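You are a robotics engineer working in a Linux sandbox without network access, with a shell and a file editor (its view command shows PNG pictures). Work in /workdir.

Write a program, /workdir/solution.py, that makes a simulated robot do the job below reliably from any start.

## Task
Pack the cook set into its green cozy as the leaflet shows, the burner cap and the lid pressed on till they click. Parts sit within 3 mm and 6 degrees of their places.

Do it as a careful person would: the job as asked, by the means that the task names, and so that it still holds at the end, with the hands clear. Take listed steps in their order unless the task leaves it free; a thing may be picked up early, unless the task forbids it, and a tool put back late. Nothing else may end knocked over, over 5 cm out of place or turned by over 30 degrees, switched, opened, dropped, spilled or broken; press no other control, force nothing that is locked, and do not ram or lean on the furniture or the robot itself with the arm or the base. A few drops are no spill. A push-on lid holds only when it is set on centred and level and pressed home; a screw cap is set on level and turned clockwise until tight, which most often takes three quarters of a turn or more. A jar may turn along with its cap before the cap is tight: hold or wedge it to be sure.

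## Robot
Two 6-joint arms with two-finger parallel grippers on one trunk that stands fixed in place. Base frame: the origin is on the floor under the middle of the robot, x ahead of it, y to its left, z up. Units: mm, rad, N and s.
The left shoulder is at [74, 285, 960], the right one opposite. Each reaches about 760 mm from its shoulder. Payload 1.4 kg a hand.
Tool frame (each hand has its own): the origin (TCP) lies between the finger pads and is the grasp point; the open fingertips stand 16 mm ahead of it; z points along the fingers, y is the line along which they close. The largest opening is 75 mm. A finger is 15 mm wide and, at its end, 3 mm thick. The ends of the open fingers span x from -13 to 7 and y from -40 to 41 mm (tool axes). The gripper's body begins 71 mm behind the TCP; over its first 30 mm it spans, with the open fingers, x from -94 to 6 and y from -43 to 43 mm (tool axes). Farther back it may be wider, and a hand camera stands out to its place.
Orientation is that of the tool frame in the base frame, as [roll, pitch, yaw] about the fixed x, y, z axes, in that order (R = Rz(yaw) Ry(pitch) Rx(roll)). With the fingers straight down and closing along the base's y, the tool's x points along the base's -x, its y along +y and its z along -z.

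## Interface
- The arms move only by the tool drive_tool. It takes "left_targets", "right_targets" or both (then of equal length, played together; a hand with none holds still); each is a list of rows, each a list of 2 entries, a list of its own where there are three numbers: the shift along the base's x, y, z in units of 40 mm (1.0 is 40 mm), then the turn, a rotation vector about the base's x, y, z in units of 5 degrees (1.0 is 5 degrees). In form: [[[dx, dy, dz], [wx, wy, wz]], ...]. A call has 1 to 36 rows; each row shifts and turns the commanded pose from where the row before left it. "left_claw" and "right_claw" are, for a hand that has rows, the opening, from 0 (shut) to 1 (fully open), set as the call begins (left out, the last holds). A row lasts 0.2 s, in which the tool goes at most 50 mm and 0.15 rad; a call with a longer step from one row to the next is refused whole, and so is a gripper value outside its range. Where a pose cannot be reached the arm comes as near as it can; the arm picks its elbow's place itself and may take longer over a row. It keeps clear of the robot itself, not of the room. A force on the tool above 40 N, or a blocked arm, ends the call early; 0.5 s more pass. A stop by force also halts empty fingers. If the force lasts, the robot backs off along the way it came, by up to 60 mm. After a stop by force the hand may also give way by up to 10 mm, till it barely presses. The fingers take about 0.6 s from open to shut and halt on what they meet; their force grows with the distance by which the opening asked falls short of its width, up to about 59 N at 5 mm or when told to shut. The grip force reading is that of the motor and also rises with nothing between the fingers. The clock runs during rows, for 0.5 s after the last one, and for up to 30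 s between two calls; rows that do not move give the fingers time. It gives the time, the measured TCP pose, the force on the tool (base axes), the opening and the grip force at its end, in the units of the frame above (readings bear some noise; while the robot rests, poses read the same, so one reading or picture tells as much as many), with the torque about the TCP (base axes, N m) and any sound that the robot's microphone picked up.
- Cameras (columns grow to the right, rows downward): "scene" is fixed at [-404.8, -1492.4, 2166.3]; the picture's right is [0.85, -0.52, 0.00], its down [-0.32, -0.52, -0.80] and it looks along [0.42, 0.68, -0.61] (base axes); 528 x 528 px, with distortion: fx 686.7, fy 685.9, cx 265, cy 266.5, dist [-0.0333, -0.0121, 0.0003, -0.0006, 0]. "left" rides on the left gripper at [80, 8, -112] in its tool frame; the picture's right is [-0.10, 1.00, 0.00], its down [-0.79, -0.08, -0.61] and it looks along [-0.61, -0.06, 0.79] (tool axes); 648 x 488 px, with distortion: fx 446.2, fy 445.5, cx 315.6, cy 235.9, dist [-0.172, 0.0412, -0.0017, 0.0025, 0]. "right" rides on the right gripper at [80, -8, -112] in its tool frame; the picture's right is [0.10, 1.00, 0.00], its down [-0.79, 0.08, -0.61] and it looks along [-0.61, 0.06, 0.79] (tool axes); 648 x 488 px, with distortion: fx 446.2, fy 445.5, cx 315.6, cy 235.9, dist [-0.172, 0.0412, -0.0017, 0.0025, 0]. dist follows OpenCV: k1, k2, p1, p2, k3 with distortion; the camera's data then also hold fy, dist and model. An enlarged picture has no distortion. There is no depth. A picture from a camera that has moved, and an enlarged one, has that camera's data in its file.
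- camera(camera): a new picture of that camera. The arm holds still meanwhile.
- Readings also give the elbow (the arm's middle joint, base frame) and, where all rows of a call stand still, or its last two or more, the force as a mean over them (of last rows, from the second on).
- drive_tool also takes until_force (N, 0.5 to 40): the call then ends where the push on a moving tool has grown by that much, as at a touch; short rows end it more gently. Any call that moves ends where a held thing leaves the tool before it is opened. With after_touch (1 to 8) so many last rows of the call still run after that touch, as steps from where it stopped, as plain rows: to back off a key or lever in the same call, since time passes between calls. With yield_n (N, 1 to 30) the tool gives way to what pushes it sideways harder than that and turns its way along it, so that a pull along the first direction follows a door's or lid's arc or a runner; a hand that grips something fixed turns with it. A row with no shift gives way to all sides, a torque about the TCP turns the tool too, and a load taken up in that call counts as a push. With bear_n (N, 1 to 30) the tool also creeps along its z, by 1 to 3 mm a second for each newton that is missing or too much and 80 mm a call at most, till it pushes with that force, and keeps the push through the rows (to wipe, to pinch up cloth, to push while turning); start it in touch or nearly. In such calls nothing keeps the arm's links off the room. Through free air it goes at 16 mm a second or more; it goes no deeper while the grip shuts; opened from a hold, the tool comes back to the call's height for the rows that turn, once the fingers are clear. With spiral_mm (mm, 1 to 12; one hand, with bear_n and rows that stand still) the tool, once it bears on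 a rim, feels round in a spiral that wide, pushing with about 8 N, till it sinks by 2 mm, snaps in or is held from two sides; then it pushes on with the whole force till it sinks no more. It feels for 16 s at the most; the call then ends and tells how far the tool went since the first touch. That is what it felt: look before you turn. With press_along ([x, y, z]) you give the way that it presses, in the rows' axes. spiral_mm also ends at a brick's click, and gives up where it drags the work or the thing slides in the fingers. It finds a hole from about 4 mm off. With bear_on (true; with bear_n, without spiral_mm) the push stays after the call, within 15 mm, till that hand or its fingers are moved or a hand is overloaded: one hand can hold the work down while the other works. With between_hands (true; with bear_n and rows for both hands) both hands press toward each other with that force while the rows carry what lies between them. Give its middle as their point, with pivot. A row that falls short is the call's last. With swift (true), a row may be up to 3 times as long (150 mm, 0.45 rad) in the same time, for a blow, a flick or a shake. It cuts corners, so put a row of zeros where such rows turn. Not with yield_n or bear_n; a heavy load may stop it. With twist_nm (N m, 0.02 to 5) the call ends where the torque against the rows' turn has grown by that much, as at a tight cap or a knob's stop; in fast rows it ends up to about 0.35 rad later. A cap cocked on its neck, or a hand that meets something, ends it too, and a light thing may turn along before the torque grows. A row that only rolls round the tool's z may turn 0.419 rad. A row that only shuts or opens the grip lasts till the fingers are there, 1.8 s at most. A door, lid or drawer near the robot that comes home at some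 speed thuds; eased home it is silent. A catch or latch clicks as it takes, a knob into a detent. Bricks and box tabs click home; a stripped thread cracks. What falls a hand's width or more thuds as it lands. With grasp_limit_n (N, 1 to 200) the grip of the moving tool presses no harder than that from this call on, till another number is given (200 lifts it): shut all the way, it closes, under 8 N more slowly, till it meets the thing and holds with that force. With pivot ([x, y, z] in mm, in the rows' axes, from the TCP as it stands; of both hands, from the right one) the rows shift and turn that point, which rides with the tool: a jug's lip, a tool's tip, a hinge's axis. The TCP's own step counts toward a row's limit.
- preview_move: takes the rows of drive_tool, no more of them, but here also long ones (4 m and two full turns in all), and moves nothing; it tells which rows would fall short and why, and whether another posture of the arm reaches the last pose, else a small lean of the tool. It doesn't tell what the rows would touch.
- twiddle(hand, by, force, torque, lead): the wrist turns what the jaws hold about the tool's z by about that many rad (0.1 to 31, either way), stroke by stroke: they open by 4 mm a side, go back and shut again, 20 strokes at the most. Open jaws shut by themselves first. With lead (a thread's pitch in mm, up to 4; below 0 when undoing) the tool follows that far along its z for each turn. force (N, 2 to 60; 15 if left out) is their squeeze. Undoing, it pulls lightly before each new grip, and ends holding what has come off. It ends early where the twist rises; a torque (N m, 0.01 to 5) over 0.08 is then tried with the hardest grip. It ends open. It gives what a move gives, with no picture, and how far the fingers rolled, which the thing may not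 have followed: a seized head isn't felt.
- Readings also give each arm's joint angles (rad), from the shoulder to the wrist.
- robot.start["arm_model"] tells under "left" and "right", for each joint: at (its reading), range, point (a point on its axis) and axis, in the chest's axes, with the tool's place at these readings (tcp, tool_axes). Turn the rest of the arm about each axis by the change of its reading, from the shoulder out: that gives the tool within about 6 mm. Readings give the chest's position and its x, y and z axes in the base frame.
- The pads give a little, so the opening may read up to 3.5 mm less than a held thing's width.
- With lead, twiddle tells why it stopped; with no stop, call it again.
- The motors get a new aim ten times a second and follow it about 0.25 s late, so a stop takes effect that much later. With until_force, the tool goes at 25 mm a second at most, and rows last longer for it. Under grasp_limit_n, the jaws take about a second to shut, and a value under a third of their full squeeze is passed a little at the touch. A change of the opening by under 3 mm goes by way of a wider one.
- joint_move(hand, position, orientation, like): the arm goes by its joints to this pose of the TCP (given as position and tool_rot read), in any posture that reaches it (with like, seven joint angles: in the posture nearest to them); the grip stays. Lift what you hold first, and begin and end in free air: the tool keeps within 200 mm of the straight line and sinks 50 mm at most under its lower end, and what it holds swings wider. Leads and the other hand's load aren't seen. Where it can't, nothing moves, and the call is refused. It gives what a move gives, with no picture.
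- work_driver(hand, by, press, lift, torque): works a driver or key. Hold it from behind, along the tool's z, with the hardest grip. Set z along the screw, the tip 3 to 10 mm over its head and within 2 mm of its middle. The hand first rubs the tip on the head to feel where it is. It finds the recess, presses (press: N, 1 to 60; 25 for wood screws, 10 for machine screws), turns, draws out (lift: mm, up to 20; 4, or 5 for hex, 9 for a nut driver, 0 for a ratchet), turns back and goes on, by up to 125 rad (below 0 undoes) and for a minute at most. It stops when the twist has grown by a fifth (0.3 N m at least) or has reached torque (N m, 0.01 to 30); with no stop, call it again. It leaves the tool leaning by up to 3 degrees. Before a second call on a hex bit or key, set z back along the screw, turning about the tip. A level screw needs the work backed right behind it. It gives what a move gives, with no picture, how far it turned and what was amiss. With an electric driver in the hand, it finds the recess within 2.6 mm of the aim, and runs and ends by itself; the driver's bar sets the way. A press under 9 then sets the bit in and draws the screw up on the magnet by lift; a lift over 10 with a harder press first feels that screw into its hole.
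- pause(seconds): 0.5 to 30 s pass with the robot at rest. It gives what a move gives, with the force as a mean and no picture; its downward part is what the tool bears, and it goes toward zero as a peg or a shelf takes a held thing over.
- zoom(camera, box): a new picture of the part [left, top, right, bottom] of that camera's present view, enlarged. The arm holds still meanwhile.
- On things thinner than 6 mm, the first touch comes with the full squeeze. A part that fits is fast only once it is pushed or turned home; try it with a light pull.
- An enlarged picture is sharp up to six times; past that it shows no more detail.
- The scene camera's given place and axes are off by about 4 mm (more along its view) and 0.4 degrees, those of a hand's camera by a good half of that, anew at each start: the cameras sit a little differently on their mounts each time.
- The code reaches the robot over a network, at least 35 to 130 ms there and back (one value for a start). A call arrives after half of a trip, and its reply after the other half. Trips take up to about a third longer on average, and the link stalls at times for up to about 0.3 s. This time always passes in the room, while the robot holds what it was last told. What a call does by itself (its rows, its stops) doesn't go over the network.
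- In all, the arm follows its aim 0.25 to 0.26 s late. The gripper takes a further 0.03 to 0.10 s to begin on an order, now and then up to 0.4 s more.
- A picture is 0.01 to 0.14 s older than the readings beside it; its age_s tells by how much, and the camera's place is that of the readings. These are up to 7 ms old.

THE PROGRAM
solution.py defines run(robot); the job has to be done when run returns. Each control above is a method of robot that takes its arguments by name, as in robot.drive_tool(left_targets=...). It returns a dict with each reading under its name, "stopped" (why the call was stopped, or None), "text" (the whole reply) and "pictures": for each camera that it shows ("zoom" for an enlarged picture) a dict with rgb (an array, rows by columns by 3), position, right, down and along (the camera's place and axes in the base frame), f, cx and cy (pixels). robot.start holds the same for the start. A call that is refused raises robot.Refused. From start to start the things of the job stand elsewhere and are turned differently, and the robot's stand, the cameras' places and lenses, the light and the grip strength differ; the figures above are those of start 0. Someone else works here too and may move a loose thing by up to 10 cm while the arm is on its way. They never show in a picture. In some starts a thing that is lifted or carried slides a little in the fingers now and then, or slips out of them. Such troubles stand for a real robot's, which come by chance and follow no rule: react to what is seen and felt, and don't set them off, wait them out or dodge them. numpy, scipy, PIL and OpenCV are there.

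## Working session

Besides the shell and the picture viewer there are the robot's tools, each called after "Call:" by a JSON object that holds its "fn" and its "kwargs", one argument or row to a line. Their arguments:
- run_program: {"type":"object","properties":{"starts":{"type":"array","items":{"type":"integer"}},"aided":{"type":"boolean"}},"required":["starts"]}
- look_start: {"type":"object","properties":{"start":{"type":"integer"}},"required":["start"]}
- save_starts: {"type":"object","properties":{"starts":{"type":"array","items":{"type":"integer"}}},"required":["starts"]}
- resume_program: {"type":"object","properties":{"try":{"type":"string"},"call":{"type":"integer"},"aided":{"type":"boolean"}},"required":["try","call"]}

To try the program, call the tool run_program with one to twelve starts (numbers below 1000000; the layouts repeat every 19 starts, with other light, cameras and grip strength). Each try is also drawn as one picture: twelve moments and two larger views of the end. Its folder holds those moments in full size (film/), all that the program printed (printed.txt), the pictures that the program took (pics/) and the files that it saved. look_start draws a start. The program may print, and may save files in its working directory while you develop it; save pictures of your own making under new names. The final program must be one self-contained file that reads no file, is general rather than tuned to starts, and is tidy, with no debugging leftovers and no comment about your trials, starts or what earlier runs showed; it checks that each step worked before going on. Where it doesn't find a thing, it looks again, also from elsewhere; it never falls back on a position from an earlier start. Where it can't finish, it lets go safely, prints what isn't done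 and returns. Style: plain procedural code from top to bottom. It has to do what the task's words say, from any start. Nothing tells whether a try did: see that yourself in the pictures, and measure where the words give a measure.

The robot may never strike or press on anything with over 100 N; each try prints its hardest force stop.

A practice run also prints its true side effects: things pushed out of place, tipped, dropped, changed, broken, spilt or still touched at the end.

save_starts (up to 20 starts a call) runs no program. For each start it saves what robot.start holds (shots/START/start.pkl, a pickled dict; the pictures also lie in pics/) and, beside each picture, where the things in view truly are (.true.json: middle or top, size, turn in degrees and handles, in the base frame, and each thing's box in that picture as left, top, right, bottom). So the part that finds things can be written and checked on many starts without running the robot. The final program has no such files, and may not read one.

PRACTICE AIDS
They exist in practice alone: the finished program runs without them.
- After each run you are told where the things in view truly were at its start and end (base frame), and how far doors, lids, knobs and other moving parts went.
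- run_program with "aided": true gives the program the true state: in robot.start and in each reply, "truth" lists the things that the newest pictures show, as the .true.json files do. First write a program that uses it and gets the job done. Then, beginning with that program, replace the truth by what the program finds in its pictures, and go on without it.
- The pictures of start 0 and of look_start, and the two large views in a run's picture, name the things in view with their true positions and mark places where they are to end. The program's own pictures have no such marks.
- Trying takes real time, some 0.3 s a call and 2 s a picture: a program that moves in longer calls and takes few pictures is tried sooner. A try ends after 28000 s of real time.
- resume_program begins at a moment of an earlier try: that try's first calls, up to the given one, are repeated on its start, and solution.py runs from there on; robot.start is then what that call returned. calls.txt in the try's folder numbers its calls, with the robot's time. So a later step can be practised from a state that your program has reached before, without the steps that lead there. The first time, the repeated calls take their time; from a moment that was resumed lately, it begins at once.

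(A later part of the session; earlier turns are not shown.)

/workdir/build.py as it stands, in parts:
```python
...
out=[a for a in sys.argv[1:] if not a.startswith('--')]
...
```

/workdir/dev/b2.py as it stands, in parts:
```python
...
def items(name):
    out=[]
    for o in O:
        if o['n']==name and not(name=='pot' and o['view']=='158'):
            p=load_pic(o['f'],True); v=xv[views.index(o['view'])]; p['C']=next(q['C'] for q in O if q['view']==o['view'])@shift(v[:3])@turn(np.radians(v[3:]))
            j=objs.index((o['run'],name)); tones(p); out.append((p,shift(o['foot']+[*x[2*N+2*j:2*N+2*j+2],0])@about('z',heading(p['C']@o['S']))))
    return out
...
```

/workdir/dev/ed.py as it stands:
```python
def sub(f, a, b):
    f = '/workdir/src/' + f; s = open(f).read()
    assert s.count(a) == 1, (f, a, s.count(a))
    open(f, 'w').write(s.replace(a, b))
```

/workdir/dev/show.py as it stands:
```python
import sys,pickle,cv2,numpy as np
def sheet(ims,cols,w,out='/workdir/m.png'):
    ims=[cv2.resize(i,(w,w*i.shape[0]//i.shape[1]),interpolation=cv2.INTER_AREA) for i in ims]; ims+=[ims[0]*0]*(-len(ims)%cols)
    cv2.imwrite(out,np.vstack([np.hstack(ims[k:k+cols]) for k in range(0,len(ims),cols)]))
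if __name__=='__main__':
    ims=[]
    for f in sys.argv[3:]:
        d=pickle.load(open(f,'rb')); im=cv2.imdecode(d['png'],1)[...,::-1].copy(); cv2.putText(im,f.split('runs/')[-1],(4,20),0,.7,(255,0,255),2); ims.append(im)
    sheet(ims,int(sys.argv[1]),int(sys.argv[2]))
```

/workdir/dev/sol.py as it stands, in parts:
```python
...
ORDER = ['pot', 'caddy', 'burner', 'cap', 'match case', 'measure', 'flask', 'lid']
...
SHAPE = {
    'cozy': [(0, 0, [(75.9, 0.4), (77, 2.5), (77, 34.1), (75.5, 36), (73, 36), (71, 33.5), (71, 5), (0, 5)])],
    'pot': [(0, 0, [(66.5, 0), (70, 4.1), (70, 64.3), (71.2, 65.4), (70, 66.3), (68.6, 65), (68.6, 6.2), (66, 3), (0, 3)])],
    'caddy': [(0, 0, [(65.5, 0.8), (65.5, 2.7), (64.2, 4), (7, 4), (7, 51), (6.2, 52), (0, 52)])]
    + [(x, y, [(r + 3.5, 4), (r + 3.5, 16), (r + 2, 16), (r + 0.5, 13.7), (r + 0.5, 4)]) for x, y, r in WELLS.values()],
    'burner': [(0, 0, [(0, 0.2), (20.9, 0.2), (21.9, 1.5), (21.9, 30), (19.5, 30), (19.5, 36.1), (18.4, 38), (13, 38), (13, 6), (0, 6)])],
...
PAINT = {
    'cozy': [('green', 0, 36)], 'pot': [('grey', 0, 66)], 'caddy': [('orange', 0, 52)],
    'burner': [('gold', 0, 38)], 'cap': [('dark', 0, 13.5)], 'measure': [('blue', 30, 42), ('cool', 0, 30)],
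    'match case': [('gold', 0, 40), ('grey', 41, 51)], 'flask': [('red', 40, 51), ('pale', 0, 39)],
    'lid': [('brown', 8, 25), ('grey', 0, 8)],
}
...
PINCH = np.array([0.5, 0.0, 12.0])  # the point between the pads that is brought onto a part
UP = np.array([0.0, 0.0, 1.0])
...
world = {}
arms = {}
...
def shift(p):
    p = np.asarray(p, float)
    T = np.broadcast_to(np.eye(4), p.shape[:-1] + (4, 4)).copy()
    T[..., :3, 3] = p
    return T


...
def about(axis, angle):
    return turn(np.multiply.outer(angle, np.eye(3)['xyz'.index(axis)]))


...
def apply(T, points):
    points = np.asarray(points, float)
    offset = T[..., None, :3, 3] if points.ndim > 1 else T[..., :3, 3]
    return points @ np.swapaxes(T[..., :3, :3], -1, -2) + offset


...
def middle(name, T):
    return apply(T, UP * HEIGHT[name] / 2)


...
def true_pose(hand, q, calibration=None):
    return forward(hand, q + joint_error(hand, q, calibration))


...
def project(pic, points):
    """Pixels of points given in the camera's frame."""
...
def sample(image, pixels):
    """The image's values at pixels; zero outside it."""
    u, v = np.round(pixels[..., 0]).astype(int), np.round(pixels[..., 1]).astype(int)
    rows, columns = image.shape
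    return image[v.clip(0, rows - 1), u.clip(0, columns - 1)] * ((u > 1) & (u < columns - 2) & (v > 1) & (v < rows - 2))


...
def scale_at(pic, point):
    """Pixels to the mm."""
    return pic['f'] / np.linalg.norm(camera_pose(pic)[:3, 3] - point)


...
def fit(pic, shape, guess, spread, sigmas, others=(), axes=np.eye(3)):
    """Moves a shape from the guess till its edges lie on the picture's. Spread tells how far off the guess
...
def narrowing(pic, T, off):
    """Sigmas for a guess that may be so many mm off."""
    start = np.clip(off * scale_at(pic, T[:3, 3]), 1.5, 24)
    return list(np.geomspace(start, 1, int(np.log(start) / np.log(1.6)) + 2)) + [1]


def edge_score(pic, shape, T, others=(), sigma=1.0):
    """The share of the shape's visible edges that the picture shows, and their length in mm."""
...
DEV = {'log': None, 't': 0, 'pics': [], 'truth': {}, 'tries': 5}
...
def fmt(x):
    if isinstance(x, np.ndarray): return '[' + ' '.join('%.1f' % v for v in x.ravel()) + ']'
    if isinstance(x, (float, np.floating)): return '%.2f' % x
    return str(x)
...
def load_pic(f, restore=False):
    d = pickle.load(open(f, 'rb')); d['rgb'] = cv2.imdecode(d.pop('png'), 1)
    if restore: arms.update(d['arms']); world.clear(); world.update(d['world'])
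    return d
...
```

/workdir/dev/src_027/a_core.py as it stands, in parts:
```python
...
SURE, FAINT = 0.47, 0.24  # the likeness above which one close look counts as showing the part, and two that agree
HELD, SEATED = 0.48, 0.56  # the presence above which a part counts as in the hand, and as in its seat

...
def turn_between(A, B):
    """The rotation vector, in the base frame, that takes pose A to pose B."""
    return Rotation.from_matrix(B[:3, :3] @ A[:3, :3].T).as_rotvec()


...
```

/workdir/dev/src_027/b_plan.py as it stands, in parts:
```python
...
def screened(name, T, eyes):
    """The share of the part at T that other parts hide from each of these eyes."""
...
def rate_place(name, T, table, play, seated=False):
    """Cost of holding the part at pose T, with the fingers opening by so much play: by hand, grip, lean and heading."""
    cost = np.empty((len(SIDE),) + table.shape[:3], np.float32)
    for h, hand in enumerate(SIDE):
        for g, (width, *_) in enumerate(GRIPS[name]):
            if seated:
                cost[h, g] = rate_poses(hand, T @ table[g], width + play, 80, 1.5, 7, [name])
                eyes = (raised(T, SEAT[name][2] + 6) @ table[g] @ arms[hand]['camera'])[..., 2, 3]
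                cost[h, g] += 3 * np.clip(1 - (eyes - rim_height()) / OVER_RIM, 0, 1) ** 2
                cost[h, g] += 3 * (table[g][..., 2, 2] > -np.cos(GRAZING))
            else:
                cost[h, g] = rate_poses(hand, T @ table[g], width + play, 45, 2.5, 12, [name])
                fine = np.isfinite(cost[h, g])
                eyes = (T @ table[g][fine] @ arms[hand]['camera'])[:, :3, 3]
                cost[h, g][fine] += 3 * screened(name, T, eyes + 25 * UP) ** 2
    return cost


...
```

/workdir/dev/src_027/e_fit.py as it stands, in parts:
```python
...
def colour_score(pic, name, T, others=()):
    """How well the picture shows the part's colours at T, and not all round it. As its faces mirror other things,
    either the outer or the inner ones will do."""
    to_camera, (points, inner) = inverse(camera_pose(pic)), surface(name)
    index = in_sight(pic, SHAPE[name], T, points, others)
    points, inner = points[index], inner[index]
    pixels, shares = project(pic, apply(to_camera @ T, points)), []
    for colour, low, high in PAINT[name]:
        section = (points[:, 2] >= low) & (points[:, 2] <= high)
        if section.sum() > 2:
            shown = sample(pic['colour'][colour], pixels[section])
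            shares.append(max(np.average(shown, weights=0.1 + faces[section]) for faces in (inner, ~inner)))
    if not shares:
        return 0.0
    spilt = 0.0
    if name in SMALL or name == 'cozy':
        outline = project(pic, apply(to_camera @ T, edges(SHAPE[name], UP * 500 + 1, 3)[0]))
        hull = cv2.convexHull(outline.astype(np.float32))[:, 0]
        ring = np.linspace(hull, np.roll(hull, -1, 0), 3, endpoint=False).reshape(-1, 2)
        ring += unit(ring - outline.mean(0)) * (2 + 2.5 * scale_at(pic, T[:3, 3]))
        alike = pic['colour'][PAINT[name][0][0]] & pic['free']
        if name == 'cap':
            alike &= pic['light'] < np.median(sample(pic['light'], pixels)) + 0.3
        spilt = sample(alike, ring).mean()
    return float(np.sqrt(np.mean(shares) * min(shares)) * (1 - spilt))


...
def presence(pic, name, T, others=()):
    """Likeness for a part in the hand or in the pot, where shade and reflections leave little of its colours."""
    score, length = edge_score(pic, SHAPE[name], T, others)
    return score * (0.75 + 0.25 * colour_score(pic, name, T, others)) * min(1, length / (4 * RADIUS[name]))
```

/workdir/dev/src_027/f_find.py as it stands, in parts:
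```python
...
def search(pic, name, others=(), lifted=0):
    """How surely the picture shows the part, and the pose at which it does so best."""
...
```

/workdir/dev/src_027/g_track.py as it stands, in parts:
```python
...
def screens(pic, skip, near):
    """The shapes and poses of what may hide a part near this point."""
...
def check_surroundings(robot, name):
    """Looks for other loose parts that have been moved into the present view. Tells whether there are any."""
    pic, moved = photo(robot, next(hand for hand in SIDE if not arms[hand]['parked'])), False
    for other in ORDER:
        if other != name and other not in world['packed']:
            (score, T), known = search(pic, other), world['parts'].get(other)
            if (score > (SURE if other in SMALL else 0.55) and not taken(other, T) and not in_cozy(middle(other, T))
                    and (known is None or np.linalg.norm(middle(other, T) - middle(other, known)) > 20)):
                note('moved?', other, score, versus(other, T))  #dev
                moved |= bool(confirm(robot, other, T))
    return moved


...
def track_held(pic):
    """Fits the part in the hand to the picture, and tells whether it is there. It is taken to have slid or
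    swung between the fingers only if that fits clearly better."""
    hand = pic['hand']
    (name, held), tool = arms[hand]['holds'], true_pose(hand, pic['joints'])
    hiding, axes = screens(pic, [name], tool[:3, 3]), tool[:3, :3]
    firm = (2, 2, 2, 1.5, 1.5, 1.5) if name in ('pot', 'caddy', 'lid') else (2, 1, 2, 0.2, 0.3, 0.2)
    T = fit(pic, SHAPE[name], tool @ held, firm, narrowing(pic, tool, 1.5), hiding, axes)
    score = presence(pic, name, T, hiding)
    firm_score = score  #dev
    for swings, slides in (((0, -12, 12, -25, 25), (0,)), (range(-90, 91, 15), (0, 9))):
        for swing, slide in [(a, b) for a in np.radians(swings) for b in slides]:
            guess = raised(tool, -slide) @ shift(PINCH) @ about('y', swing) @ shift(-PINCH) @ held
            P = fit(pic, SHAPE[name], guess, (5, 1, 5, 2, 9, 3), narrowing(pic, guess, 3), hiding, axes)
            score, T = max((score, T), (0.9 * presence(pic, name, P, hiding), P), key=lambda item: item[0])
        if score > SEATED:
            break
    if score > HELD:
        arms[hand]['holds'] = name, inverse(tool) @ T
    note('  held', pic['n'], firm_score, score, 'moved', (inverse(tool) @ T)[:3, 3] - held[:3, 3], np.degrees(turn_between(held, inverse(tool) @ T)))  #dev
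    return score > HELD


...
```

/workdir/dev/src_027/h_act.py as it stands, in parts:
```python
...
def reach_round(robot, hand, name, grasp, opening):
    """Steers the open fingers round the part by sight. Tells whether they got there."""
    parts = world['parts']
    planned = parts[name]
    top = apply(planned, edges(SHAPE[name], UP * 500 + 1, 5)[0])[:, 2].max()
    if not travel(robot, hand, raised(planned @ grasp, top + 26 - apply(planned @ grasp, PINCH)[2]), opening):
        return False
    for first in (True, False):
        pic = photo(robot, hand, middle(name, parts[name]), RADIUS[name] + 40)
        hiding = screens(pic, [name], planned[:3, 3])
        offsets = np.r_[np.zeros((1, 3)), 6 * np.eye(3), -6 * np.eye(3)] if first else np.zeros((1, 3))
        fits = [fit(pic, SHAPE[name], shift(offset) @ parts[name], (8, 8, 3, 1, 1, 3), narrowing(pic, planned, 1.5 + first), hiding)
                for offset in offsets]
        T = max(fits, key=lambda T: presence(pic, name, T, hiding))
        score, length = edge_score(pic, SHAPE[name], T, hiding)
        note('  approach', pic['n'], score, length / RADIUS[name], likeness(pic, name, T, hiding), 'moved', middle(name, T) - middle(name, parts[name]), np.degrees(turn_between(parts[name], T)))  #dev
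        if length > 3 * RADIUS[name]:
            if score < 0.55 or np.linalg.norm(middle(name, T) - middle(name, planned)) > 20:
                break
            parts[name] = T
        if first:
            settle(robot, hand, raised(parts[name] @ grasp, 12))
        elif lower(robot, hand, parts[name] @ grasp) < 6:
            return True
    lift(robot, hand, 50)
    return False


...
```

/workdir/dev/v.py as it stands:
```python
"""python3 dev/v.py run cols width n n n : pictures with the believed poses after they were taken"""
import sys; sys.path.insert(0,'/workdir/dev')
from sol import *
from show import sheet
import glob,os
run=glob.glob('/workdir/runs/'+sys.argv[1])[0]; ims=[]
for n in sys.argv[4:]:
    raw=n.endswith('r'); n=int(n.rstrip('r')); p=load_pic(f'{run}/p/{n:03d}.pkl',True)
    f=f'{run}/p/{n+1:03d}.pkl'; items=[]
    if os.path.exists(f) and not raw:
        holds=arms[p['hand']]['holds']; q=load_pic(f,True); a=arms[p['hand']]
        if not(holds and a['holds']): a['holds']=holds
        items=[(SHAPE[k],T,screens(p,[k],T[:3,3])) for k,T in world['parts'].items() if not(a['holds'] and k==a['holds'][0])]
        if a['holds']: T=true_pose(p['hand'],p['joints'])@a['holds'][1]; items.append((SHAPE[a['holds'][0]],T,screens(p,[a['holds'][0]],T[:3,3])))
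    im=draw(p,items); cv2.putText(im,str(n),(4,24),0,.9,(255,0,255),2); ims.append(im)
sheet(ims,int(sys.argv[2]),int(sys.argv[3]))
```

View /workdir/m1.png

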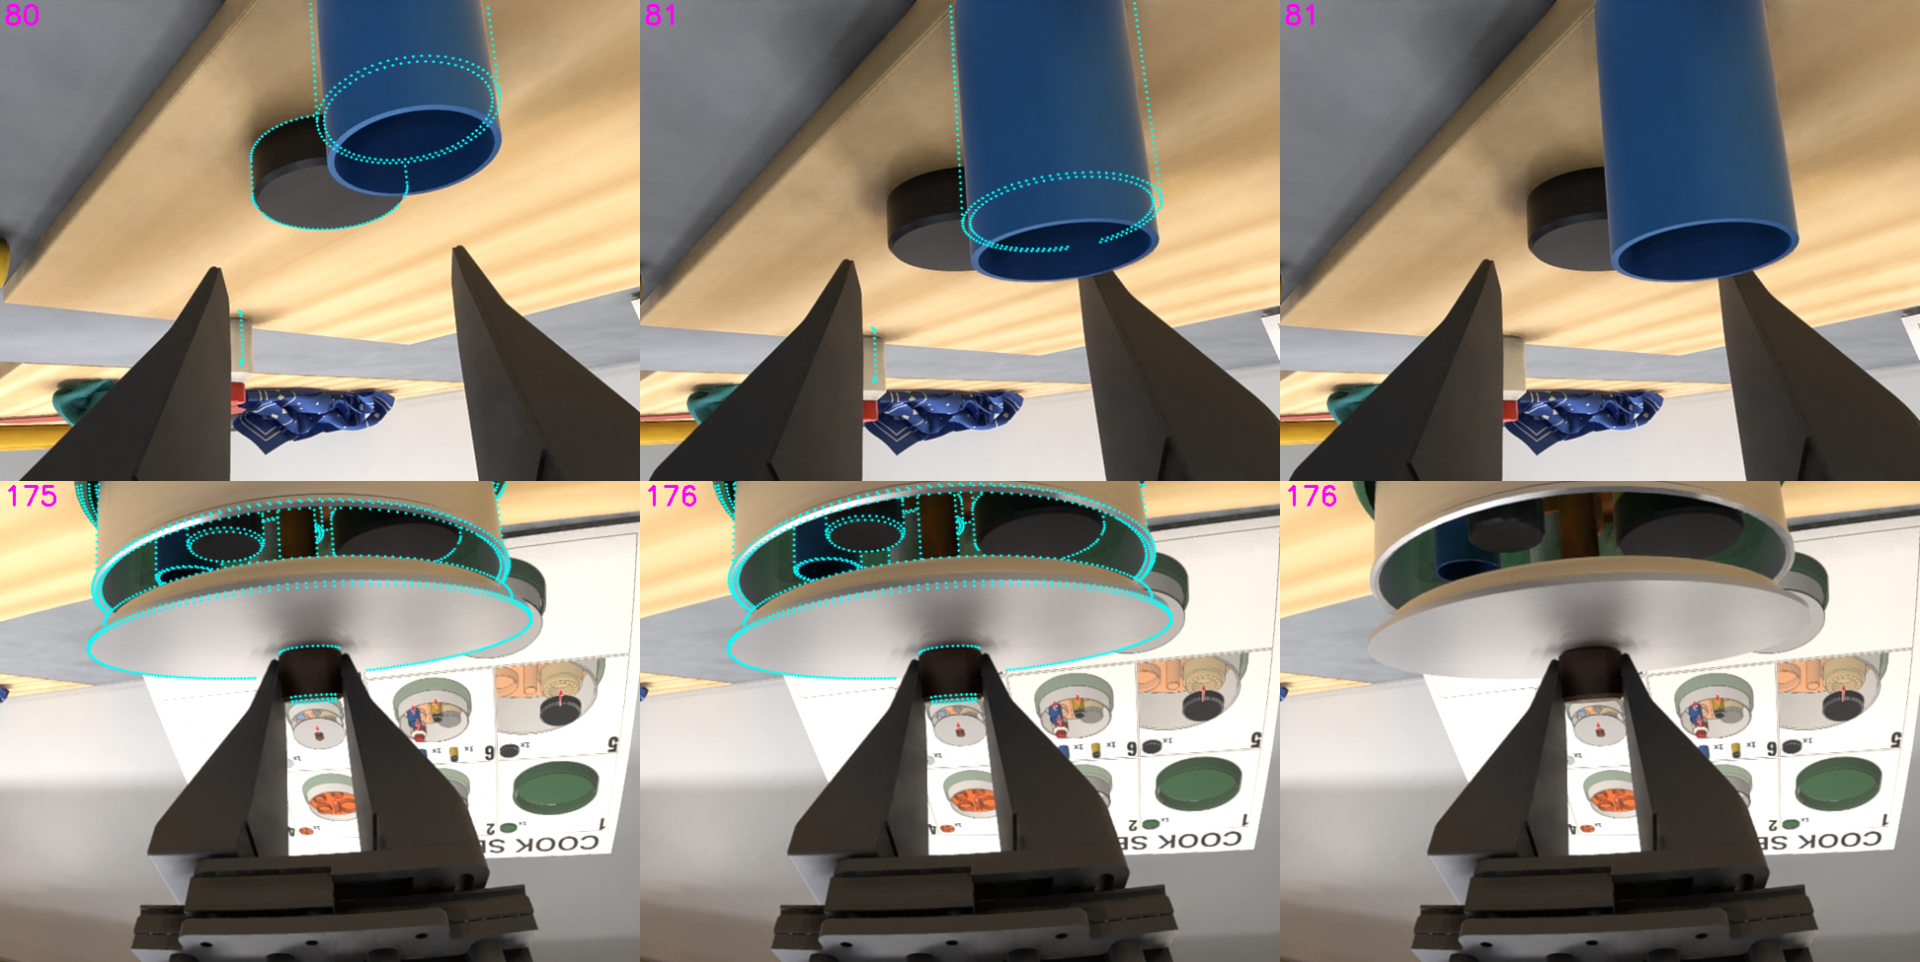

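View /workdir/m2.png

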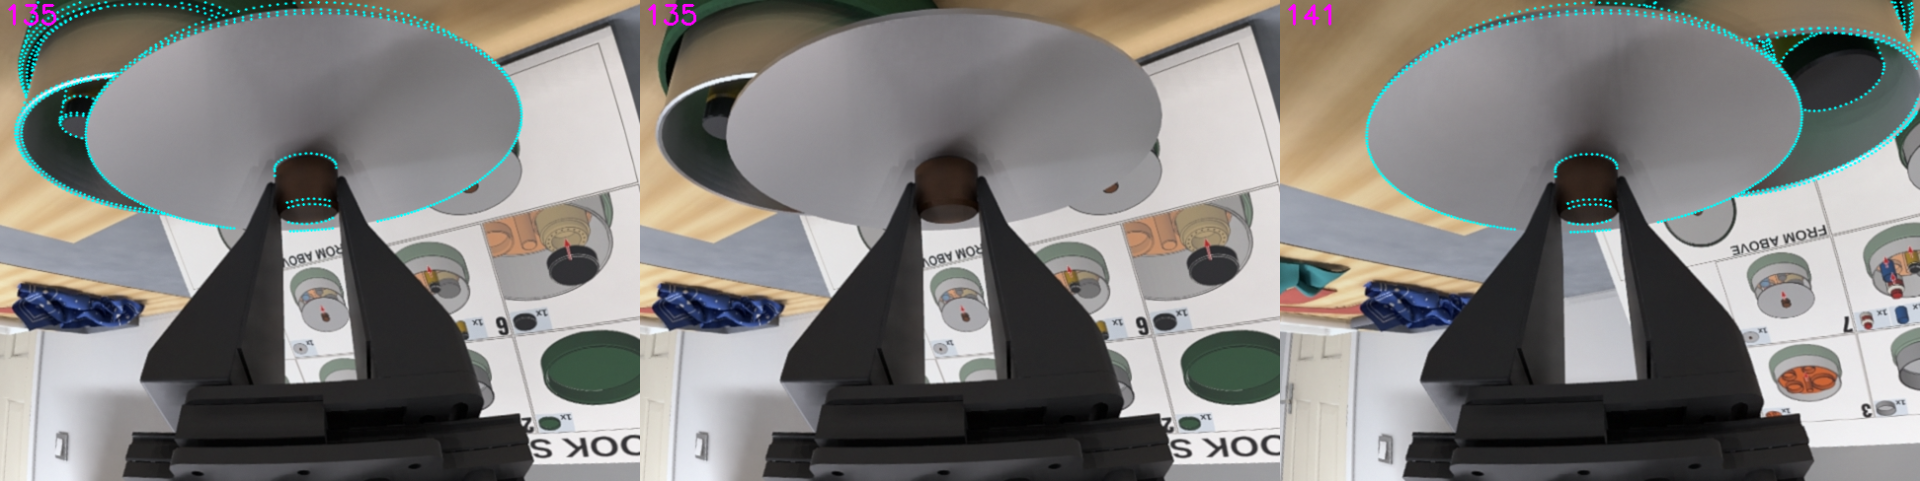

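```bash
cd /workdir && cat dev/r8.py | head -20; OMP_NUM_THREADS=1 python3 dev/v.py 027_start38 3 640 46r 47r 50 && cp m.png m1.png; OMP_NUM_THREADS=1 python3 dev/r8.py 027.38:46:lid 027.38:47:lid 027.37:44:lid 027.25:38:lid 027.24:82:lid 027.22:24:"match case"; python3 - <<'E'
import re,glob,numpy as np,collections
d=collections.defaultdict(list)
for f in glob.glob('/workdir/runs/02[567]_*/log.txt'):
    for l in open(f):
        m=re.search(r'PLAN (.*) (left|right) (True|False)',l)
        if m: name=m[1]
        m=re.search(r'held \d+ (\S+) (\S+)',l)
        if m: d[name].append(float(m[2]))
for k,v in d.items(): print(k,len(v),np.sort(v)[:8],np.median(v))
E
```

```text
import sys,re; sys.path.insert(0,'/workdir/dev')
from sol import *
from show import sheet
DEV['stdout']=True; ims=[]
for a in sys.argv[1:]:
    run,n,name=a.split(':'); name=name.replace('_',' '); run=run.replace('.','_start')
    p=load_pic(f'/workdir/runs/{run}/p/{int(n):03d}.pkl',True)
    s,T=search(p,name); s,T=polish(p,name,(s,T))
    print(a,'%.2f'%s,versus(name,T,p['truth']),'edge',fmt(np.array(edge_score(p,SHAPE[name],T))*[10,1/RADIUS[name]]),'colour %.2f'%colour_score(p,name,T),'plaus',plausibility(name,T),'z %.0f'%(T[2,3]-world['top']))
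    im=draw(p,[(SHAPE[name],T)]); cv2.putText(im,a,(4,24),0,.9,(255,0,255),2); ims.append(im)
sheet(ims,4,390)
027.38:46:lid 0.61 [35.0 -290.4 -2.0] tilt 4.2/8 edge [9.2 3.7] colour 1.00 plaus 0.9 z -3
027.38:47:lid 0.52 [169.3 -517.5 -8.1] tilt 1.3/8 edge [5.4 5.2] colour 0.97 plaus 1.0 z -9
027.37:44:lid 0.67 [-40.7 -275.0 1.1] tilt 0.8/6 edge [7.3 4.6] colour 1.00 plaus 1.0 z 1
027.25:38:lid 0.71 [-18.7 -301.3 21.6] tilt 4.0/0 edge [8.5 5.1] colour 0.93 plaus 0.9 z 21
027.24:82:lid 0.25 [-92.7 -321.6 -7.5] tilt 0.7/0 edge [5.6 11.2] colour 0.45 plaus 1.0 z -4
027.22:24:match case 0.75 [-100.4 68.8 8.7] tilt 90.0/90 edge [7.7 7.6] colour 0.97 plaus 1.0 z 11
pot 108 [0.53 0.54 0.56 0.6  0.61 0.63 0.64 0.64] 0.735
caddy 104 [0.75 0.76 0.76 0.77 0.78 0.78 0.78 0.78] 0.81
burner 95 [0.69 0.7  0.72 0.73 0.73 0.73 0.74 0.74] 0.79
cap 80 [0.69 0.7  0.74 0.75 0.75 0.76 0.76 0.76] 0.86
match case 120 [0.5  0.52 0.53 0.53 0.53 0.56 0.57 0.6 ] 0.82
measure 120 [0.62 0.68 0.69 0.69 0.71 0.71 0.72 0.72] 0.85
flask 82 [0.57 0.58 0.58 0.59 0.64 0.64 0.64 0.64] 0.74
lid 111 [0.43 0.44 0.44 0.45 0.45 0.49 0.49 0.51] 0.6
```

View /workdir/m1.png

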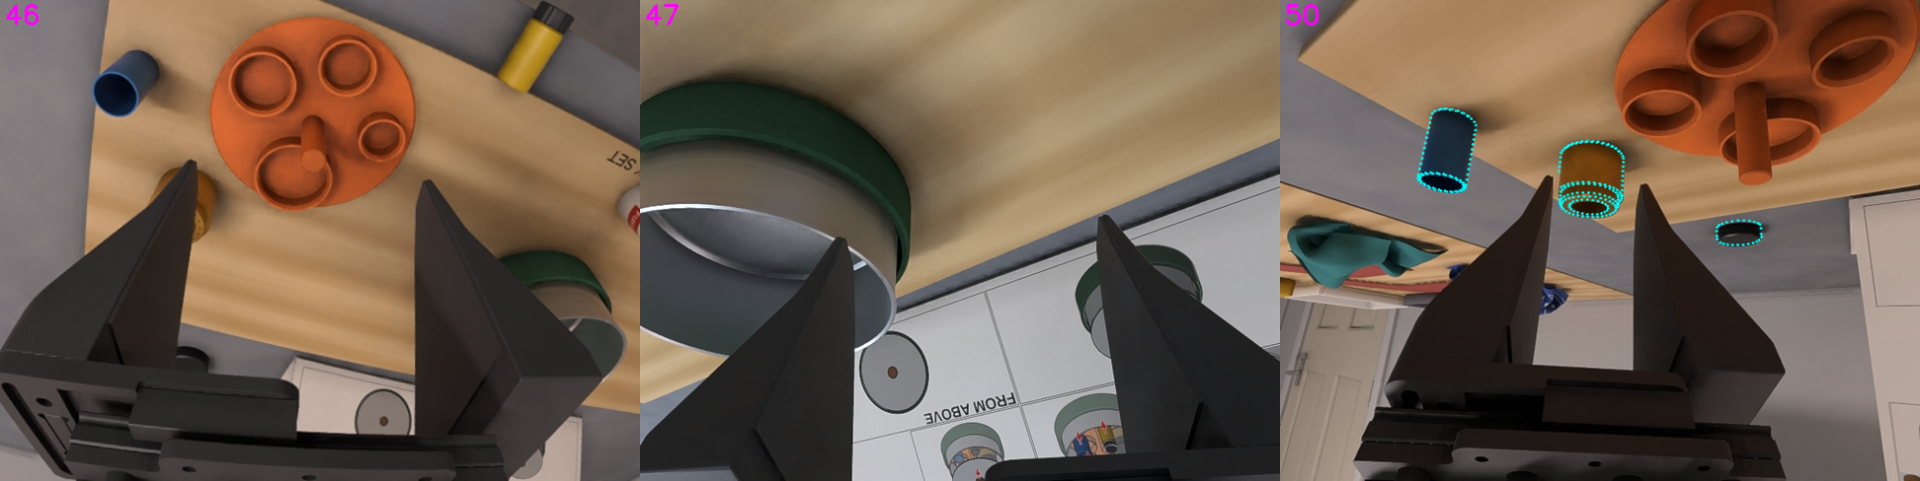

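View /workdir/m.png

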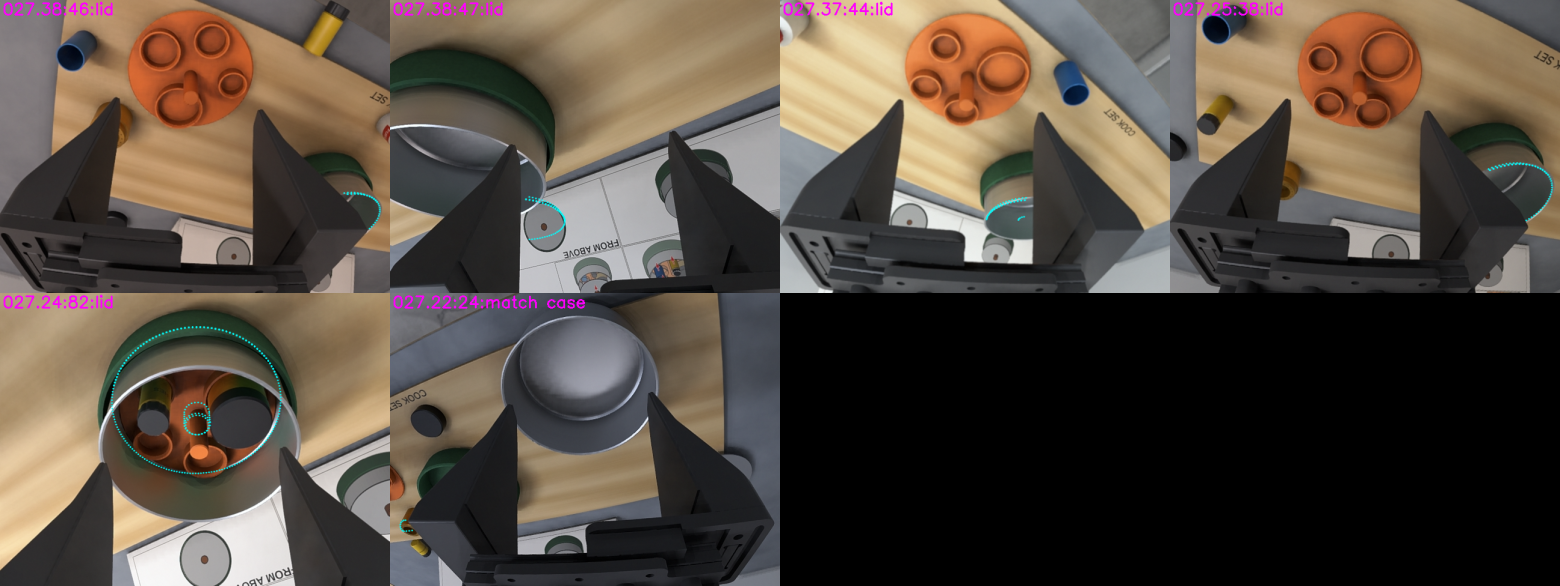

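```bash
cd /workdir && python3 - <<'E'
import sys; sys.path.insert(0,'dev')
from ed import sub
sub('e_fit.py','''    pixels, shares = project(pic, apply(to_camera @ T, points)), []
    for colour, low, high in PAINT[name]:
        section = (points[:, 2] >= low) & (points[:, 2] <= high)
        if section.sum() > 2:
            shown = sample(pic['colour'][colour], pixels[section])
            shares.append(max(np.average(shown, weights=0.1 + faces[section]) for faces in (inner, ~inner)))
    if not shares:
        return 0.0
''','''    if len(points) < 3:
        return 0.0
    pixels, shares = project(pic, apply(to_camera @ T, points)), []
    for colour, low, high in PAINT[name]:
        section = (points[:, 2] >= low) & (points[:, 2] <= high)
        if section.sum() > 2:
            shown = sample(pic['colour'][colour], pixels[section])
            shares.append(max(np.average(shown, weights=0.1 + faces[section]) for faces in (inner, ~inner)))
        elif not shares:
            shares.append(0.4)
''')
sub('e_fit.py','''    """How well the picture shows the part's colours at T, and not all round it. As its faces mirror other things,
    either the outer or the inner ones will do."""''','''    """How well the picture shows the part's colours at T, and not all round it. As its faces mirror other things,
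    either the outer or the inner ones will do. It counts little if the first colour is out of sight."""''')
sub('g_track.py','''    for other in ORDER:
        if other != name and other not in world['packed']:
            (score, T), known = search(pic, other), world['parts'].get(other)
''','''    hiding = [(SHAPE[packed], world['parts'][packed]) for packed in world['packed'][:2]]
    for other in ORDER:
        if other != name and other not in world['packed']:
            (score, T), known = search(pic, other, hiding), world['parts'].get(other)
''')
sub('h_act.py','''            if score < 0.55 or np.linalg.norm(middle(name, T) - middle(name, planned)) > 20:
''','''            if score < 0.55 or np.linalg.norm(middle(name, T) - middle(name, parts[name])) > (20 if first else 8):
''')
sub('b_plan.py',"cost[h, g][fine] += 3 * screened(name, T, eyes + 25 * UP) ** 2","cost[h, g][fine] += 4 * screened(name, T, eyes + 25 * UP) ** 1.5")
E
python3 build.py dev/sol.py
python3 - <<'E'
import re,glob,numpy as np
v=[]
for f in glob.glob('/workdir/runs/02[567]_*/log.txt'):
    last=None
    for l in open(f):
        m=re.search(r'approach (\d+) (\S+) (\S+) \S+ moved \[(.*?)\]',l)
        if m:
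            if last==int(m[1])-1: v.append((round(np.linalg.norm(np.array(m[4].split(),float)),1),f[14:-8],m[1],m[2],m[3]))
            last=int(m[1])
print(len(v),sorted(v)[-8:])
E
cat > dev/s5.py <<'E'
"""track_held from wrong beliefs"""
import sys,re,glob,importlib,collections; sys.path.insert(0,'/workdir/dev')
from sol import *
DEV['log']=open('/dev/null','w'); rng=np.random.default_rng(int(sys.argv[1])); out=collections.defaultdict(list)
for f in sorted(sum([glob.glob('/workdir/runs/%s/log.txt'%g) for g in sys.argv[2:]],[])):
    run=f[:-8]
    for l in open(f):
        if 'PLAN' in l: done=False
        m=re.search(r'steer (\d+) ',l)
        if m and not done:
            done=True; n=int(m[1]); p=load_pic('%s/p/%03d.pkl'%(run,n),True); hand=p['hand']; name,held=arms[hand]['holds']
            ok0=track_held(p); true=arms[hand]['holds'][1]; tool=true_pose(hand,p['joints'])
            a=rng.uniform(0,6.28); slide=rng.uniform(2,8)*np.array([np.cos(a),0,np.sin(a)]); swing=np.radians(rng.uniform(-15,15))*(rng.random()<.5)
            arms[hand]['holds']=name,shift(PINCH+slide)@about('y',swing)@shift(-PINCH)@true
            ok=track_held(p); got=arms[hand]['holds'][1]
            e=np.linalg.norm((tool[:3,:3]@(got-true)[:3,3])[:2]); ez=(tool[:3,:3]@(got-true)[:3,3])[2]; ang=np.degrees(np.arccos(min(1,got[:3,2]@true[:3,2])))
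            s=presence(p,name,tool@got,screens(p,[name],tool[:3,3])); s0=presence(p,name,tool@true,screens(p,[name],tool[:3,3]))
            good=e<1.5 and abs(ez)<2.5 and ang<2.5; out[name].append((ok,good))
            if not(ok and good): print(run[-11:],n,name,'slide',fmt(slide),'swing %.0f'%np.degrees(swing),'->',ok,'e %.1f %.1f ang %.1f score %.2f/%.2f'%(e,ez,ang,s,s0),flush=True)
for k,v in out.items(): v=np.array(v); print(k,len(v),'good',(v[:,0]&v[:,1]).sum(),'wrong',(v[:,0]&~v[:,1]).sum(),'refused',(~v[:,0]).sum())
E
time OMP_NUM_THREADS=1 python3 dev/s5.py 0 '027_*'
```

```text
279 [(np.float64(2.4), '026_start23', '74', '0.77', '18.26'), (np.float64(2.4), '027_start30', '72', '0.59', '26.48'), (np.float64(2.6), '026_start29', '54', '0.81', '25.72'), (np.float64(2.7), '027_start22', '78', '0.68', '25.95'), (np.float64(2.7), '027_start24', '54', '0.82', '26.04'), (np.float64(2.9), '027_start37', '165', '0.57', '11.93'), (np.float64(3.0), '027_start37', '58', '0.83', '25.75'), (np.float64(17.4), '027_start37', '81', '0.78', '4.72')]
027_start23 64 cap slide [-5.7 0.0 4.6] swing -0 -> True e 8.9 -8.2 ang 14.6 score 0.83/0.82
027_start23 74 match case slide [6.0 0.0 3.5] swing 9 -> True e 4.0 -3.4 ang 11.1 score 0.57/0.87
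027_start24 117 flask slide [4.8 0.0 4.2] swing 0 -> False e 1.5 -6.2 ang 0.0 score 0.26/0.76
027_start28 77 cap slide [-5.3 0.0 -1.8] swing 10 -> True e 0.3 0.6 ang 3.9 score 0.85/0.83
027_start28 107 flask slide [5.2 0.0 2.8] swing -0 -> False e 3.5 -4.7 ang 0.0 score 0.29/0.85
027_start30 87 match case slide [-3.8 0.0 -6.7] swing 0 -> True e 5.0 3.7 ang 16.6 score 0.63/0.85
027_start32 64 cap slide [-5.0 0.0 -2.6] swing 14 -> True e 20.5 -7.6 ang 10.8 score 0.75/0.86
027_start32 76 match case slide [-6.5 0.0 0.0] swing -10 -> True e 4.8 20.4 ang 21.3 score 0.69/0.86
027_start32 87 measure slide [5.9 0.0 2.4] swing -12 -> True e 7.7 -10.6 ang 21.3 score 0.63/0.86
027_start35 79 match case slide [3.2 0.0 7.1] swing 9 -> True e 1.3 0.4 ang 12.2 score 0.61/0.83
027_start35 100 flask slide [6.4 0.0 2.8] swing -4 -> False e 1.4 -5.5 ang 3.5 score 0.33/0.85
027_start36 78 match case slide [4.0 0.0 4.8] swing 0 -> True e 0.2 -10.4 ang 0.8 score 0.51/0.81
027_start37 60 burner slide [5.5 0.0 5.3] swing 0 -> False e 1.4 -7.5 ang 0.0 score 0.29/0.79
027_start37 147 lid slide [-0.6 0.0 -3.6] swing -0 -> False e 2.4 2.8 ang 0.0 score 0.13/0.53
027_start37 175 lid slide [-4.5 0.0 -1.9] swing 12 -> False e 2.0 4.9 ang 12.0 score 0.20/0.52
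027_start37 187 lid slide [-1.3 0.0 -3.7] swing -0 -> False e 2.0 3.4 ang 0.0 score 0.14/0.53
027_start38 78 cap slide [6.3 0.0 0.5] swing 0 -> True e 11.1 -1.7 ang 8.7 score 0.63/0.84
pot 12 good 12 wrong 0 refused 0
caddy 12 good 12 wrong 0 refused 0
burner 12 good 11 wrong 0 refused 1
cap 12 good 8 wrong 4 refused 0
match case 12 good 7 wrong 5 refused 0
measure 12 good 11 wrong 1 refused 0
flask 12 good 9 wrong 0 refused 3
lid 14 good 11 wrong 0 refused 3
real	1m54.257s
user	1m53.460s
sys	0m0.445s
```

```bash
cd /workdir && python3 - <<'E'
import re,glob,numpy as np
for f in sorted(glob.glob('/workdir/runs/02[4567]_*/log.txt')):
    for l in open(f):
        m=re.search(r'PLAN (.*) (left|right) (True|False)',l)
        if m: name=m[1]; k=0
        m=re.search(r'held (\d+) (\S+) (\S+) moved \[(.*?)\] \[(.*?)\]',l)
        if m:
            k+=1; d=np.array(m[4].split(),float); r=np.array(m[5].split(),float)
            if np.linalg.norm(d)>(3.5 if k==1 else 2) or np.linalg.norm(r)>3: print(f[14:-8],name,'k',k,l.strip()[:90])
E
```

```text
024_start0 match case k 1 661   held 108 0.56 0.56 moved [14.9 0.3 -0.2] [0.4 16.7 0.4]
024_start0 match case k 2 671   held 109 0.56 0.66 moved [-2.7 -1.5 -1.6] [1.2 -3.5 1.1]
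024_start0 measure k 4 835   held 137 0.83 0.83 moved [0.7 0.1 -2.0] [0.0 -0.5 -0.0]
024_start11 pot k 3 529   held 85 0.68 0.68 moved [0.8 0.0 2.6] [-0.1 -0.1 0.0]
024_start11 pot k 1 813   held 137 0.67 0.67 moved [3.1 -1.2 -2.1] [-0.2 0.4 0.1]
024_start11 caddy k 1 881   held 148 0.84 0.84 moved [0.7 0.1 4.1] [-0.1 -0.6 0.4]
024_start11 match case k 1 1205   held 199 0.48 0.53 moved [1.5 -0.6 -0.3] [1.4 3.1 0.8]
024_start11 match case k 2 1215   held 200 0.60 0.60 moved [-2.1 -0.7 3.4] [0.2 -0.2 0.1]
024_start2 pot k 2 196   held 31 0.68 0.68 moved [2.9 0.2 -0.5] [-0.0 1.9 0.0]
024_start2 match case k 2 468   held 74 0.76 0.76 moved [1.5 0.3 1.9] [-0.2 -0.2 0.1]
024_start5 burner k 4 345   held 55 0.00 0.58 moved [-7.3 -0.4 -4.7] [-0.2 -1.4 0.1]
024_start5 burner k 6 356   held 57 0.29 0.61 moved [7.7 0.4 4.7] [0.3 2.8 -0.1]
024_start5 burner k 13 459   held 76 0.00 0.59 moved [-12.6 0.8 1.7] [-0.0 -2.1 0.4]
024_start5 burner k 14 462   held 77 0.00 0.56 moved [-14.6 -0.4 4.7] [-0.2 -2.6 0.1]
024_start5 burner k 15 466   held 78 0.67 0.67 moved [2.8 -1.5 5.6] [-0.9 1.6 0.9]
024_start5 burner k 16 474   held 79 0.15 0.61 moved [24.3 1.1 -11.4] [1.3 3.9 -1.3]
024_start5 burner k 5 593   held 96 0.67 0.67 moved [-1.4 -0.3 1.8] [0.2 -0.3 -0.2]
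024_start5 burner k 6 596   held 97 0.70 0.70 moved [1.5 0.2 -2.1] [-0.0 0.3 0.0]
024_start7 burner k 3 481   held 77 0.00 0.14 moved [-2.9 -0.6 -33.5] [-0.1 107.9 -0.4]
024_start7 burner k 10 611   held 101 0.75 0.75 moved [1.4 0.6 -1.8] [0.0 0.3 -0.0]
024_start7 burner k 11 614   held 102 0.68 0.68 moved [1.4 -0.3 -2.0] [-0.0 -0.2 0.0]
024_start7 burner k 12 617   held 103 0.74 0.74 moved [-1.4 0.6 1.9] [-0.1 -0.2 0.2]
024_start7 burner k 14 651   held 105 0.72 0.72 moved [-1.1 -0.3 1.7] [0.1 0.5 -0.1]
024_start7 burner k 5 754   held 122 0.00 0.54 moved [-31.9 0.9 4.9] [-0.6 -90.3 -0.1]
024_start7 burner k 6 762   held 123 0.34 0.65 moved [32.3 -0.7 -5.3] [0.1 90.0 0.0]
024_start7 burner k 15 826   held 132 0.74 0.74 moved [4.3 0.1 -5.2] [0.2 2.4 -0.2]
024_start7 burner k 17 836   held 134 0.70 0.70 moved [-3.9 -0.1 5.3] [-0.2 -0.5 0.2]
024_start7 burner k 4 915   held 146 0.75 0.75 moved [1.6 -0.4 -2.0] [0.1 0.3 -0.1]
024_start7 cap k 4 989   held 158 0.71 0.71 moved [2.4 -1.1 -2.7] [-0.1 -0.5 0.1]
024_start7 cap k 5 992   held 159 0.69 0.69 moved [1.7 0.0 -5.5] [0.1 -0.1 -0.1]
024_start7 cap k 7 1025   held 161 0.80 0.80 moved [-5.4 0.4 10.8] [0.0 1.1 -0.0]
024_start7 cap k 11 1040   held 165 0.70 0.70 moved [2.3 -1.7 -2.6] [-0.2 -0.5 0.2]
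024_start7 cap k 12 1043   held 166 0.65 0.65 moved [-2.0 2.1 1.6] [-0.3 0.1 0.3]
024_start7 cap k 13 1046   held 167 0.68 0.68 moved [-1.9 0.1 3.4] [0.4 0.0 -0.4]
024_start7 cap k 15 1052   held 169 0.62 0.65 moved [0.5 -0.0 -2.9] [0.2 -2.6 -0.2]
024_start7 cap k 16 1056   held 170 0.76 0.76 moved [3.6 -0.5 -6.8] [0.0 -0.2 -0.0]
024_start7 cap k 17 1061   held 171 0.60 0.60 moved [-1.4 -0.1 2.8] [0.1 0.4 -0.1]
024_start7 cap k 18 1068   held 172 0.89 0.89 moved [-3.6 0.7 8.2] [-0.1 1.9 0.1]
024_start7 cap k 6 1138   held 183 0.67 0.73 moved [11.5 -0.5 -13.6] [-0.5 12.1 0.8]
024_start7 cap k 7 1143   held 184 0.58 0.61 moved [-14.0 -0.3 21.6] [1.0 3.4 -2.0]
024_start7 cap k 8 1151   held 185 0.68 0.69 moved [2.8 0.8 -8.6] [-0.7 -15.5 1.0]
024_start7 cap k 1 1206   held 192 0.82 0.84 moved [-1.0 0.1 -1.4] [-1.4 2.1 1.7]
024_start7 cap k 3 1219   held 194 0.70 0.70 moved [3.5 -1.0 -7.3] [0.0 -0.6 -0.0]
024_start7 cap k 4 1222   held 195 0.70 0.70 moved [4.2 -1.8 -8.2] [0.2 -0.3 -0.2]
024_start7 cap k 5 1225   held 196 0.76 0.76 moved [4.1 -0.3 -8.5] [0.2 -0.5 -0.2]
024_start7 cap k 6 1228   held 197 0.67 0.67 moved [3.2 1.1 -6.4] [0.0 -0.1 -0.0]
024_start7 cap k 8 1237   held 199 0.40 0.46 moved [2.9 2.7 1.0] [2.5 7.4 -2.8]
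024_start7 cap k 9 1245   held 200 0.22 0.83 moved [-15.5 2.1 30.9] [-0.4 1.2 0.5]
024_start8 cap k 1 398   held 67 0.50 0.81 moved [2.0 -1.0 -3.4] [9.4 17.9 2.3]
024_start9 cap k 1 401   held 66 0.68 0.68 moved [2.3 0.5 -3.5] [-0.2 -0.1 -0.1]
024_start9 match case k 4 477   held 78 0.84 0.84 moved [-1.2 0.1 2.1] [-0.0 0.2 0.0]
024_start9 measure k 3 530   held 88 0.65 0.65 moved [2.2 -0.3 -3.0] [0.1 -0.2 -0.0]
025_start11 match case k 1 516   held 80 0.48 0.52 moved [0.3 -1.1 -1.1] [1.7 2.4 1.5]
025_start11 match case k 2 525   held 81 0.61 0.61 moved [-1.3 -1.0 1.5] [0.6 -0.5 0.4]
025_start11 flask k 1 775   held 119 0.20 0.68 moved [-27.8 -0.5 19.0] [0.7 -41.1 -0.1]
025_start13 measure k 5 504   held 89 0.84 0.84 moved [-1.2 0.3 2.0] [-0.1 0.3 0.0]
025_start17 cap k 1 392   held 64 0.79 0.83 moved [0.6 -0.0 -0.8] [1.4 -3.0 -0.9]
025_start17 lid k 2 653   held 109 0.81 0.81 moved [0.9 -0.2 2.0] [0.1 0.5 -0.1]
025_start18 match case k 2 635   held 99 0.54 0.56 moved [-0.8 -1.4 4.9] [0.9 2.5 1.3]
025_start27 cap k 1 347   held 60 0.70 0.70 moved [-3.2 0.3 3.9] [0.1 0.0 0.0]
025_start27 cap k 2 355   held 61 0.83 0.83 moved [3.3 -0.3 -3.3] [0.0 -0.0 0.0]
025_start7 match case k 3 607   held 94 0.81 0.81 moved [1.3 -0.1 -1.6] [0.0 0.3 -0.0]
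025_start7 match case k 7 644   held 98 0.80 0.80 moved [-2.1 0.0 2.6] [0.1 -0.6 -0.1]
025_start7 measure k 2 780   held 119 0.60 0.62 moved [2.6 1.7 3.1] [-2.1 5.4 -1.4]
026_start33 match case k 2 480   held 79 0.83 0.83 moved [0.8 -0.2 3.1] [0.1 -1.5 -0.0]
027_start22 caddy k 2 266   held 45 0.81 0.81 moved [0.2 -0.1 1.8] [1.8 -1.3 2.9]
027_start22 match case k 1 565   held 93 0.56 0.63 moved [6.5 -0.4 -0.5] [-1.1 6.5 0.5]
027_start22 match case k 2 571   held 94 0.66 0.66 moved [-1.5 0.2 2.6] [0.0 -0.1 0.0]
027_start24 pot k 1 180   held 30 0.62 0.65 moved [5.3 2.0 1.6] [-0.3 1.5 0.2]
027_start28 pot k 1 228   held 37 0.73 0.73 moved [2.7 1.6 -2.8] [0.0 0.6 -0.0]
027_start30 match case k 1 508   held 80 0.52 0.53 moved [2.8 -0.6 -1.9] [1.5 3.0 0.4]
027_start35 pot k 1 167   held 28 0.77 0.77 moved [2.3 0.9 -2.5] [0.5 -0.0 -0.3]
027_start36 pot k 2 182   held 31 0.74 0.74 moved [6.2 0.3 1.6] [-0.4 3.9 0.1]
027_start37 caddy k 2 259   held 42 0.81 0.81 moved [2.7 0.2 4.7] [0.6 0.3 1.4]
027_start37 match case k 1 664   held 105 0.49 0.50 moved [4.4 1.4 -1.2] [-1.3 3.6 -1.1]
027_start37 match case k 2 672   held 106 0.58 0.60 moved [-4.2 -1.4 1.8] [1.5 -3.5 1.5]
027_start37 lid k 3 913   held 148 0.44 0.44 moved [0.9 2.2 -3.7] [-0.6 -0.3 0.7]
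027_start37 lid k 6 934   held 153 0.44 0.44 moved [0.9 2.2 -3.7] [-0.6 -0.3 0.7]
027_start37 lid k 9 955   held 158 0.43 0.43 moved [0.8 2.1 -3.5] [-0.6 -0.4 0.8]
027_start37 lid k 3 1074   held 176 0.45 0.45 moved [0.9 2.2 -3.7] [-0.6 -0.3 0.7]
027_start37 lid k 4 1079   held 177 0.45 0.45 moved [0.5 1.1 -2.1] [-0.3 -0.2 0.3]
```

```bash
cd /workdir && python3 - <<'E'
import sys; sys.path.insert(0,'dev')
from ed import sub
s=open('src/g_track.py').read()
a=s.index("    T = fit(pic, SHAPE[name], tool @ held, firm,"); b=s.index("    if score > HELD:\n")
sub('g_track.py',s[a:b],'''    fits = [fit(pic, SHAPE[name], tool @ held, firm, narrowing(pic, tool, off), hiding, axes) for off in (0.4, 1.5)]
    score, T = max([(presence(pic, name, P, hiding), P) for P in fits], key=lambda item: item[0])
    firm_score = score  #dev
    sigma = 1.5 * scale_at(pic, T[:3, 3])
    for enough, swings, slides in ((0.75, range(-16, 17, 8), range(-8, 9, 4)), (SEATED, range(-90, 91, 12), (-9, 0, 9))):
        if score > enough:
            break
        moved = [tool @ shift(PINCH + [x, 0, z]) @ about('y', swing) @ shift(-PINCH) @ held
                 for swing in np.radians(swings) for x in slides for z in slides]
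        for guess in sorted(moved, key=lambda P: -edge_score(pic, SHAPE[name], P, hiding, sigma)[0])[:6]:
            P = fit(pic, SHAPE[name], guess, (4, 1, 4, 2, 6, 3), narrowing(pic, guess, 2), hiding, axes)
            doubt = 0.08 + 0.1 * np.linalg.norm(turn_between(tool @ held, P)).clip(0, 0.5)
            score, T = max((score, T), ((1 - doubt) * presence(pic, name, P, hiding), P), key=lambda item: item[0])
''')
sub('a_core.py','HELD, SEATED = 0.48, 0.56','HELD, SEATED = 0.44, 0.56')
E
python3 build.py dev/sol.py; (OMP_NUM_THREADS=1 python3 dev/s5.py 1 '026_*' > /tmp/o1 &  time OMP_NUM_THREADS=1 python3 dev/s5.py 0 '027_*'; wait); cat /tmp/o1
```

```text
027_start22 101 match case slide [3.4 0.0 -4.0] swing -6 -> True e 1.2 2.8 ang 4.4 score 0.75/0.86
027_start28 77 cap slide [-5.3 0.0 -1.8] swing 10 -> True e 0.4 0.6 ang 4.6 score 0.85/0.83
027_start37 147 lid slide [-0.6 0.0 -3.6] swing -0 -> False e 2.4 2.8 ang 0.0 score 0.13/0.53
027_start37 175 lid slide [-4.5 0.0 -1.9] swing 12 -> False e 2.0 4.9 ang 12.0 score 0.20/0.52
pot 12 good 12 wrong 0 refused 0
caddy 12 good 12 wrong 0 refused 0
burner 12 good 12 wrong 0 refused 0
cap 12 good 11 wrong 1 refused 0
match case 12 good 11 wrong 1 refused 0
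measure 12 good 12 wrong 0 refused 0
flask 12 good 12 wrong 0 refused 0
lid 14 good 12 wrong 0 refused 2
026_start21 103 flask slide [-2.8 0.0 2.8] swing 6 -> True e 0.3 -0.9 ang 4.2 score 0.71/0.69
026_start23 106 measure slide [-6.2 0.0 -4.3] swing 0 -> True e 1.4 -1.5 ang 5.3 score 0.84/0.81
pot 10 good 10 wrong 0 refused 0
caddy 10 good 10 wrong 0 refused 0
burner 10 good 10 wrong 0 refused 0
cap 10 good 10 wrong 0 refused 0
match case 9 good 9 wrong 0 refused 0
measure 11 good 10 wrong 1 refused 0
flask 9 good 8 wrong 1 refused 0
lid 9 good 9 wrong 0 refused 0
real	1m40.885s
user	2m59.807s
sys	0m0.335s
```

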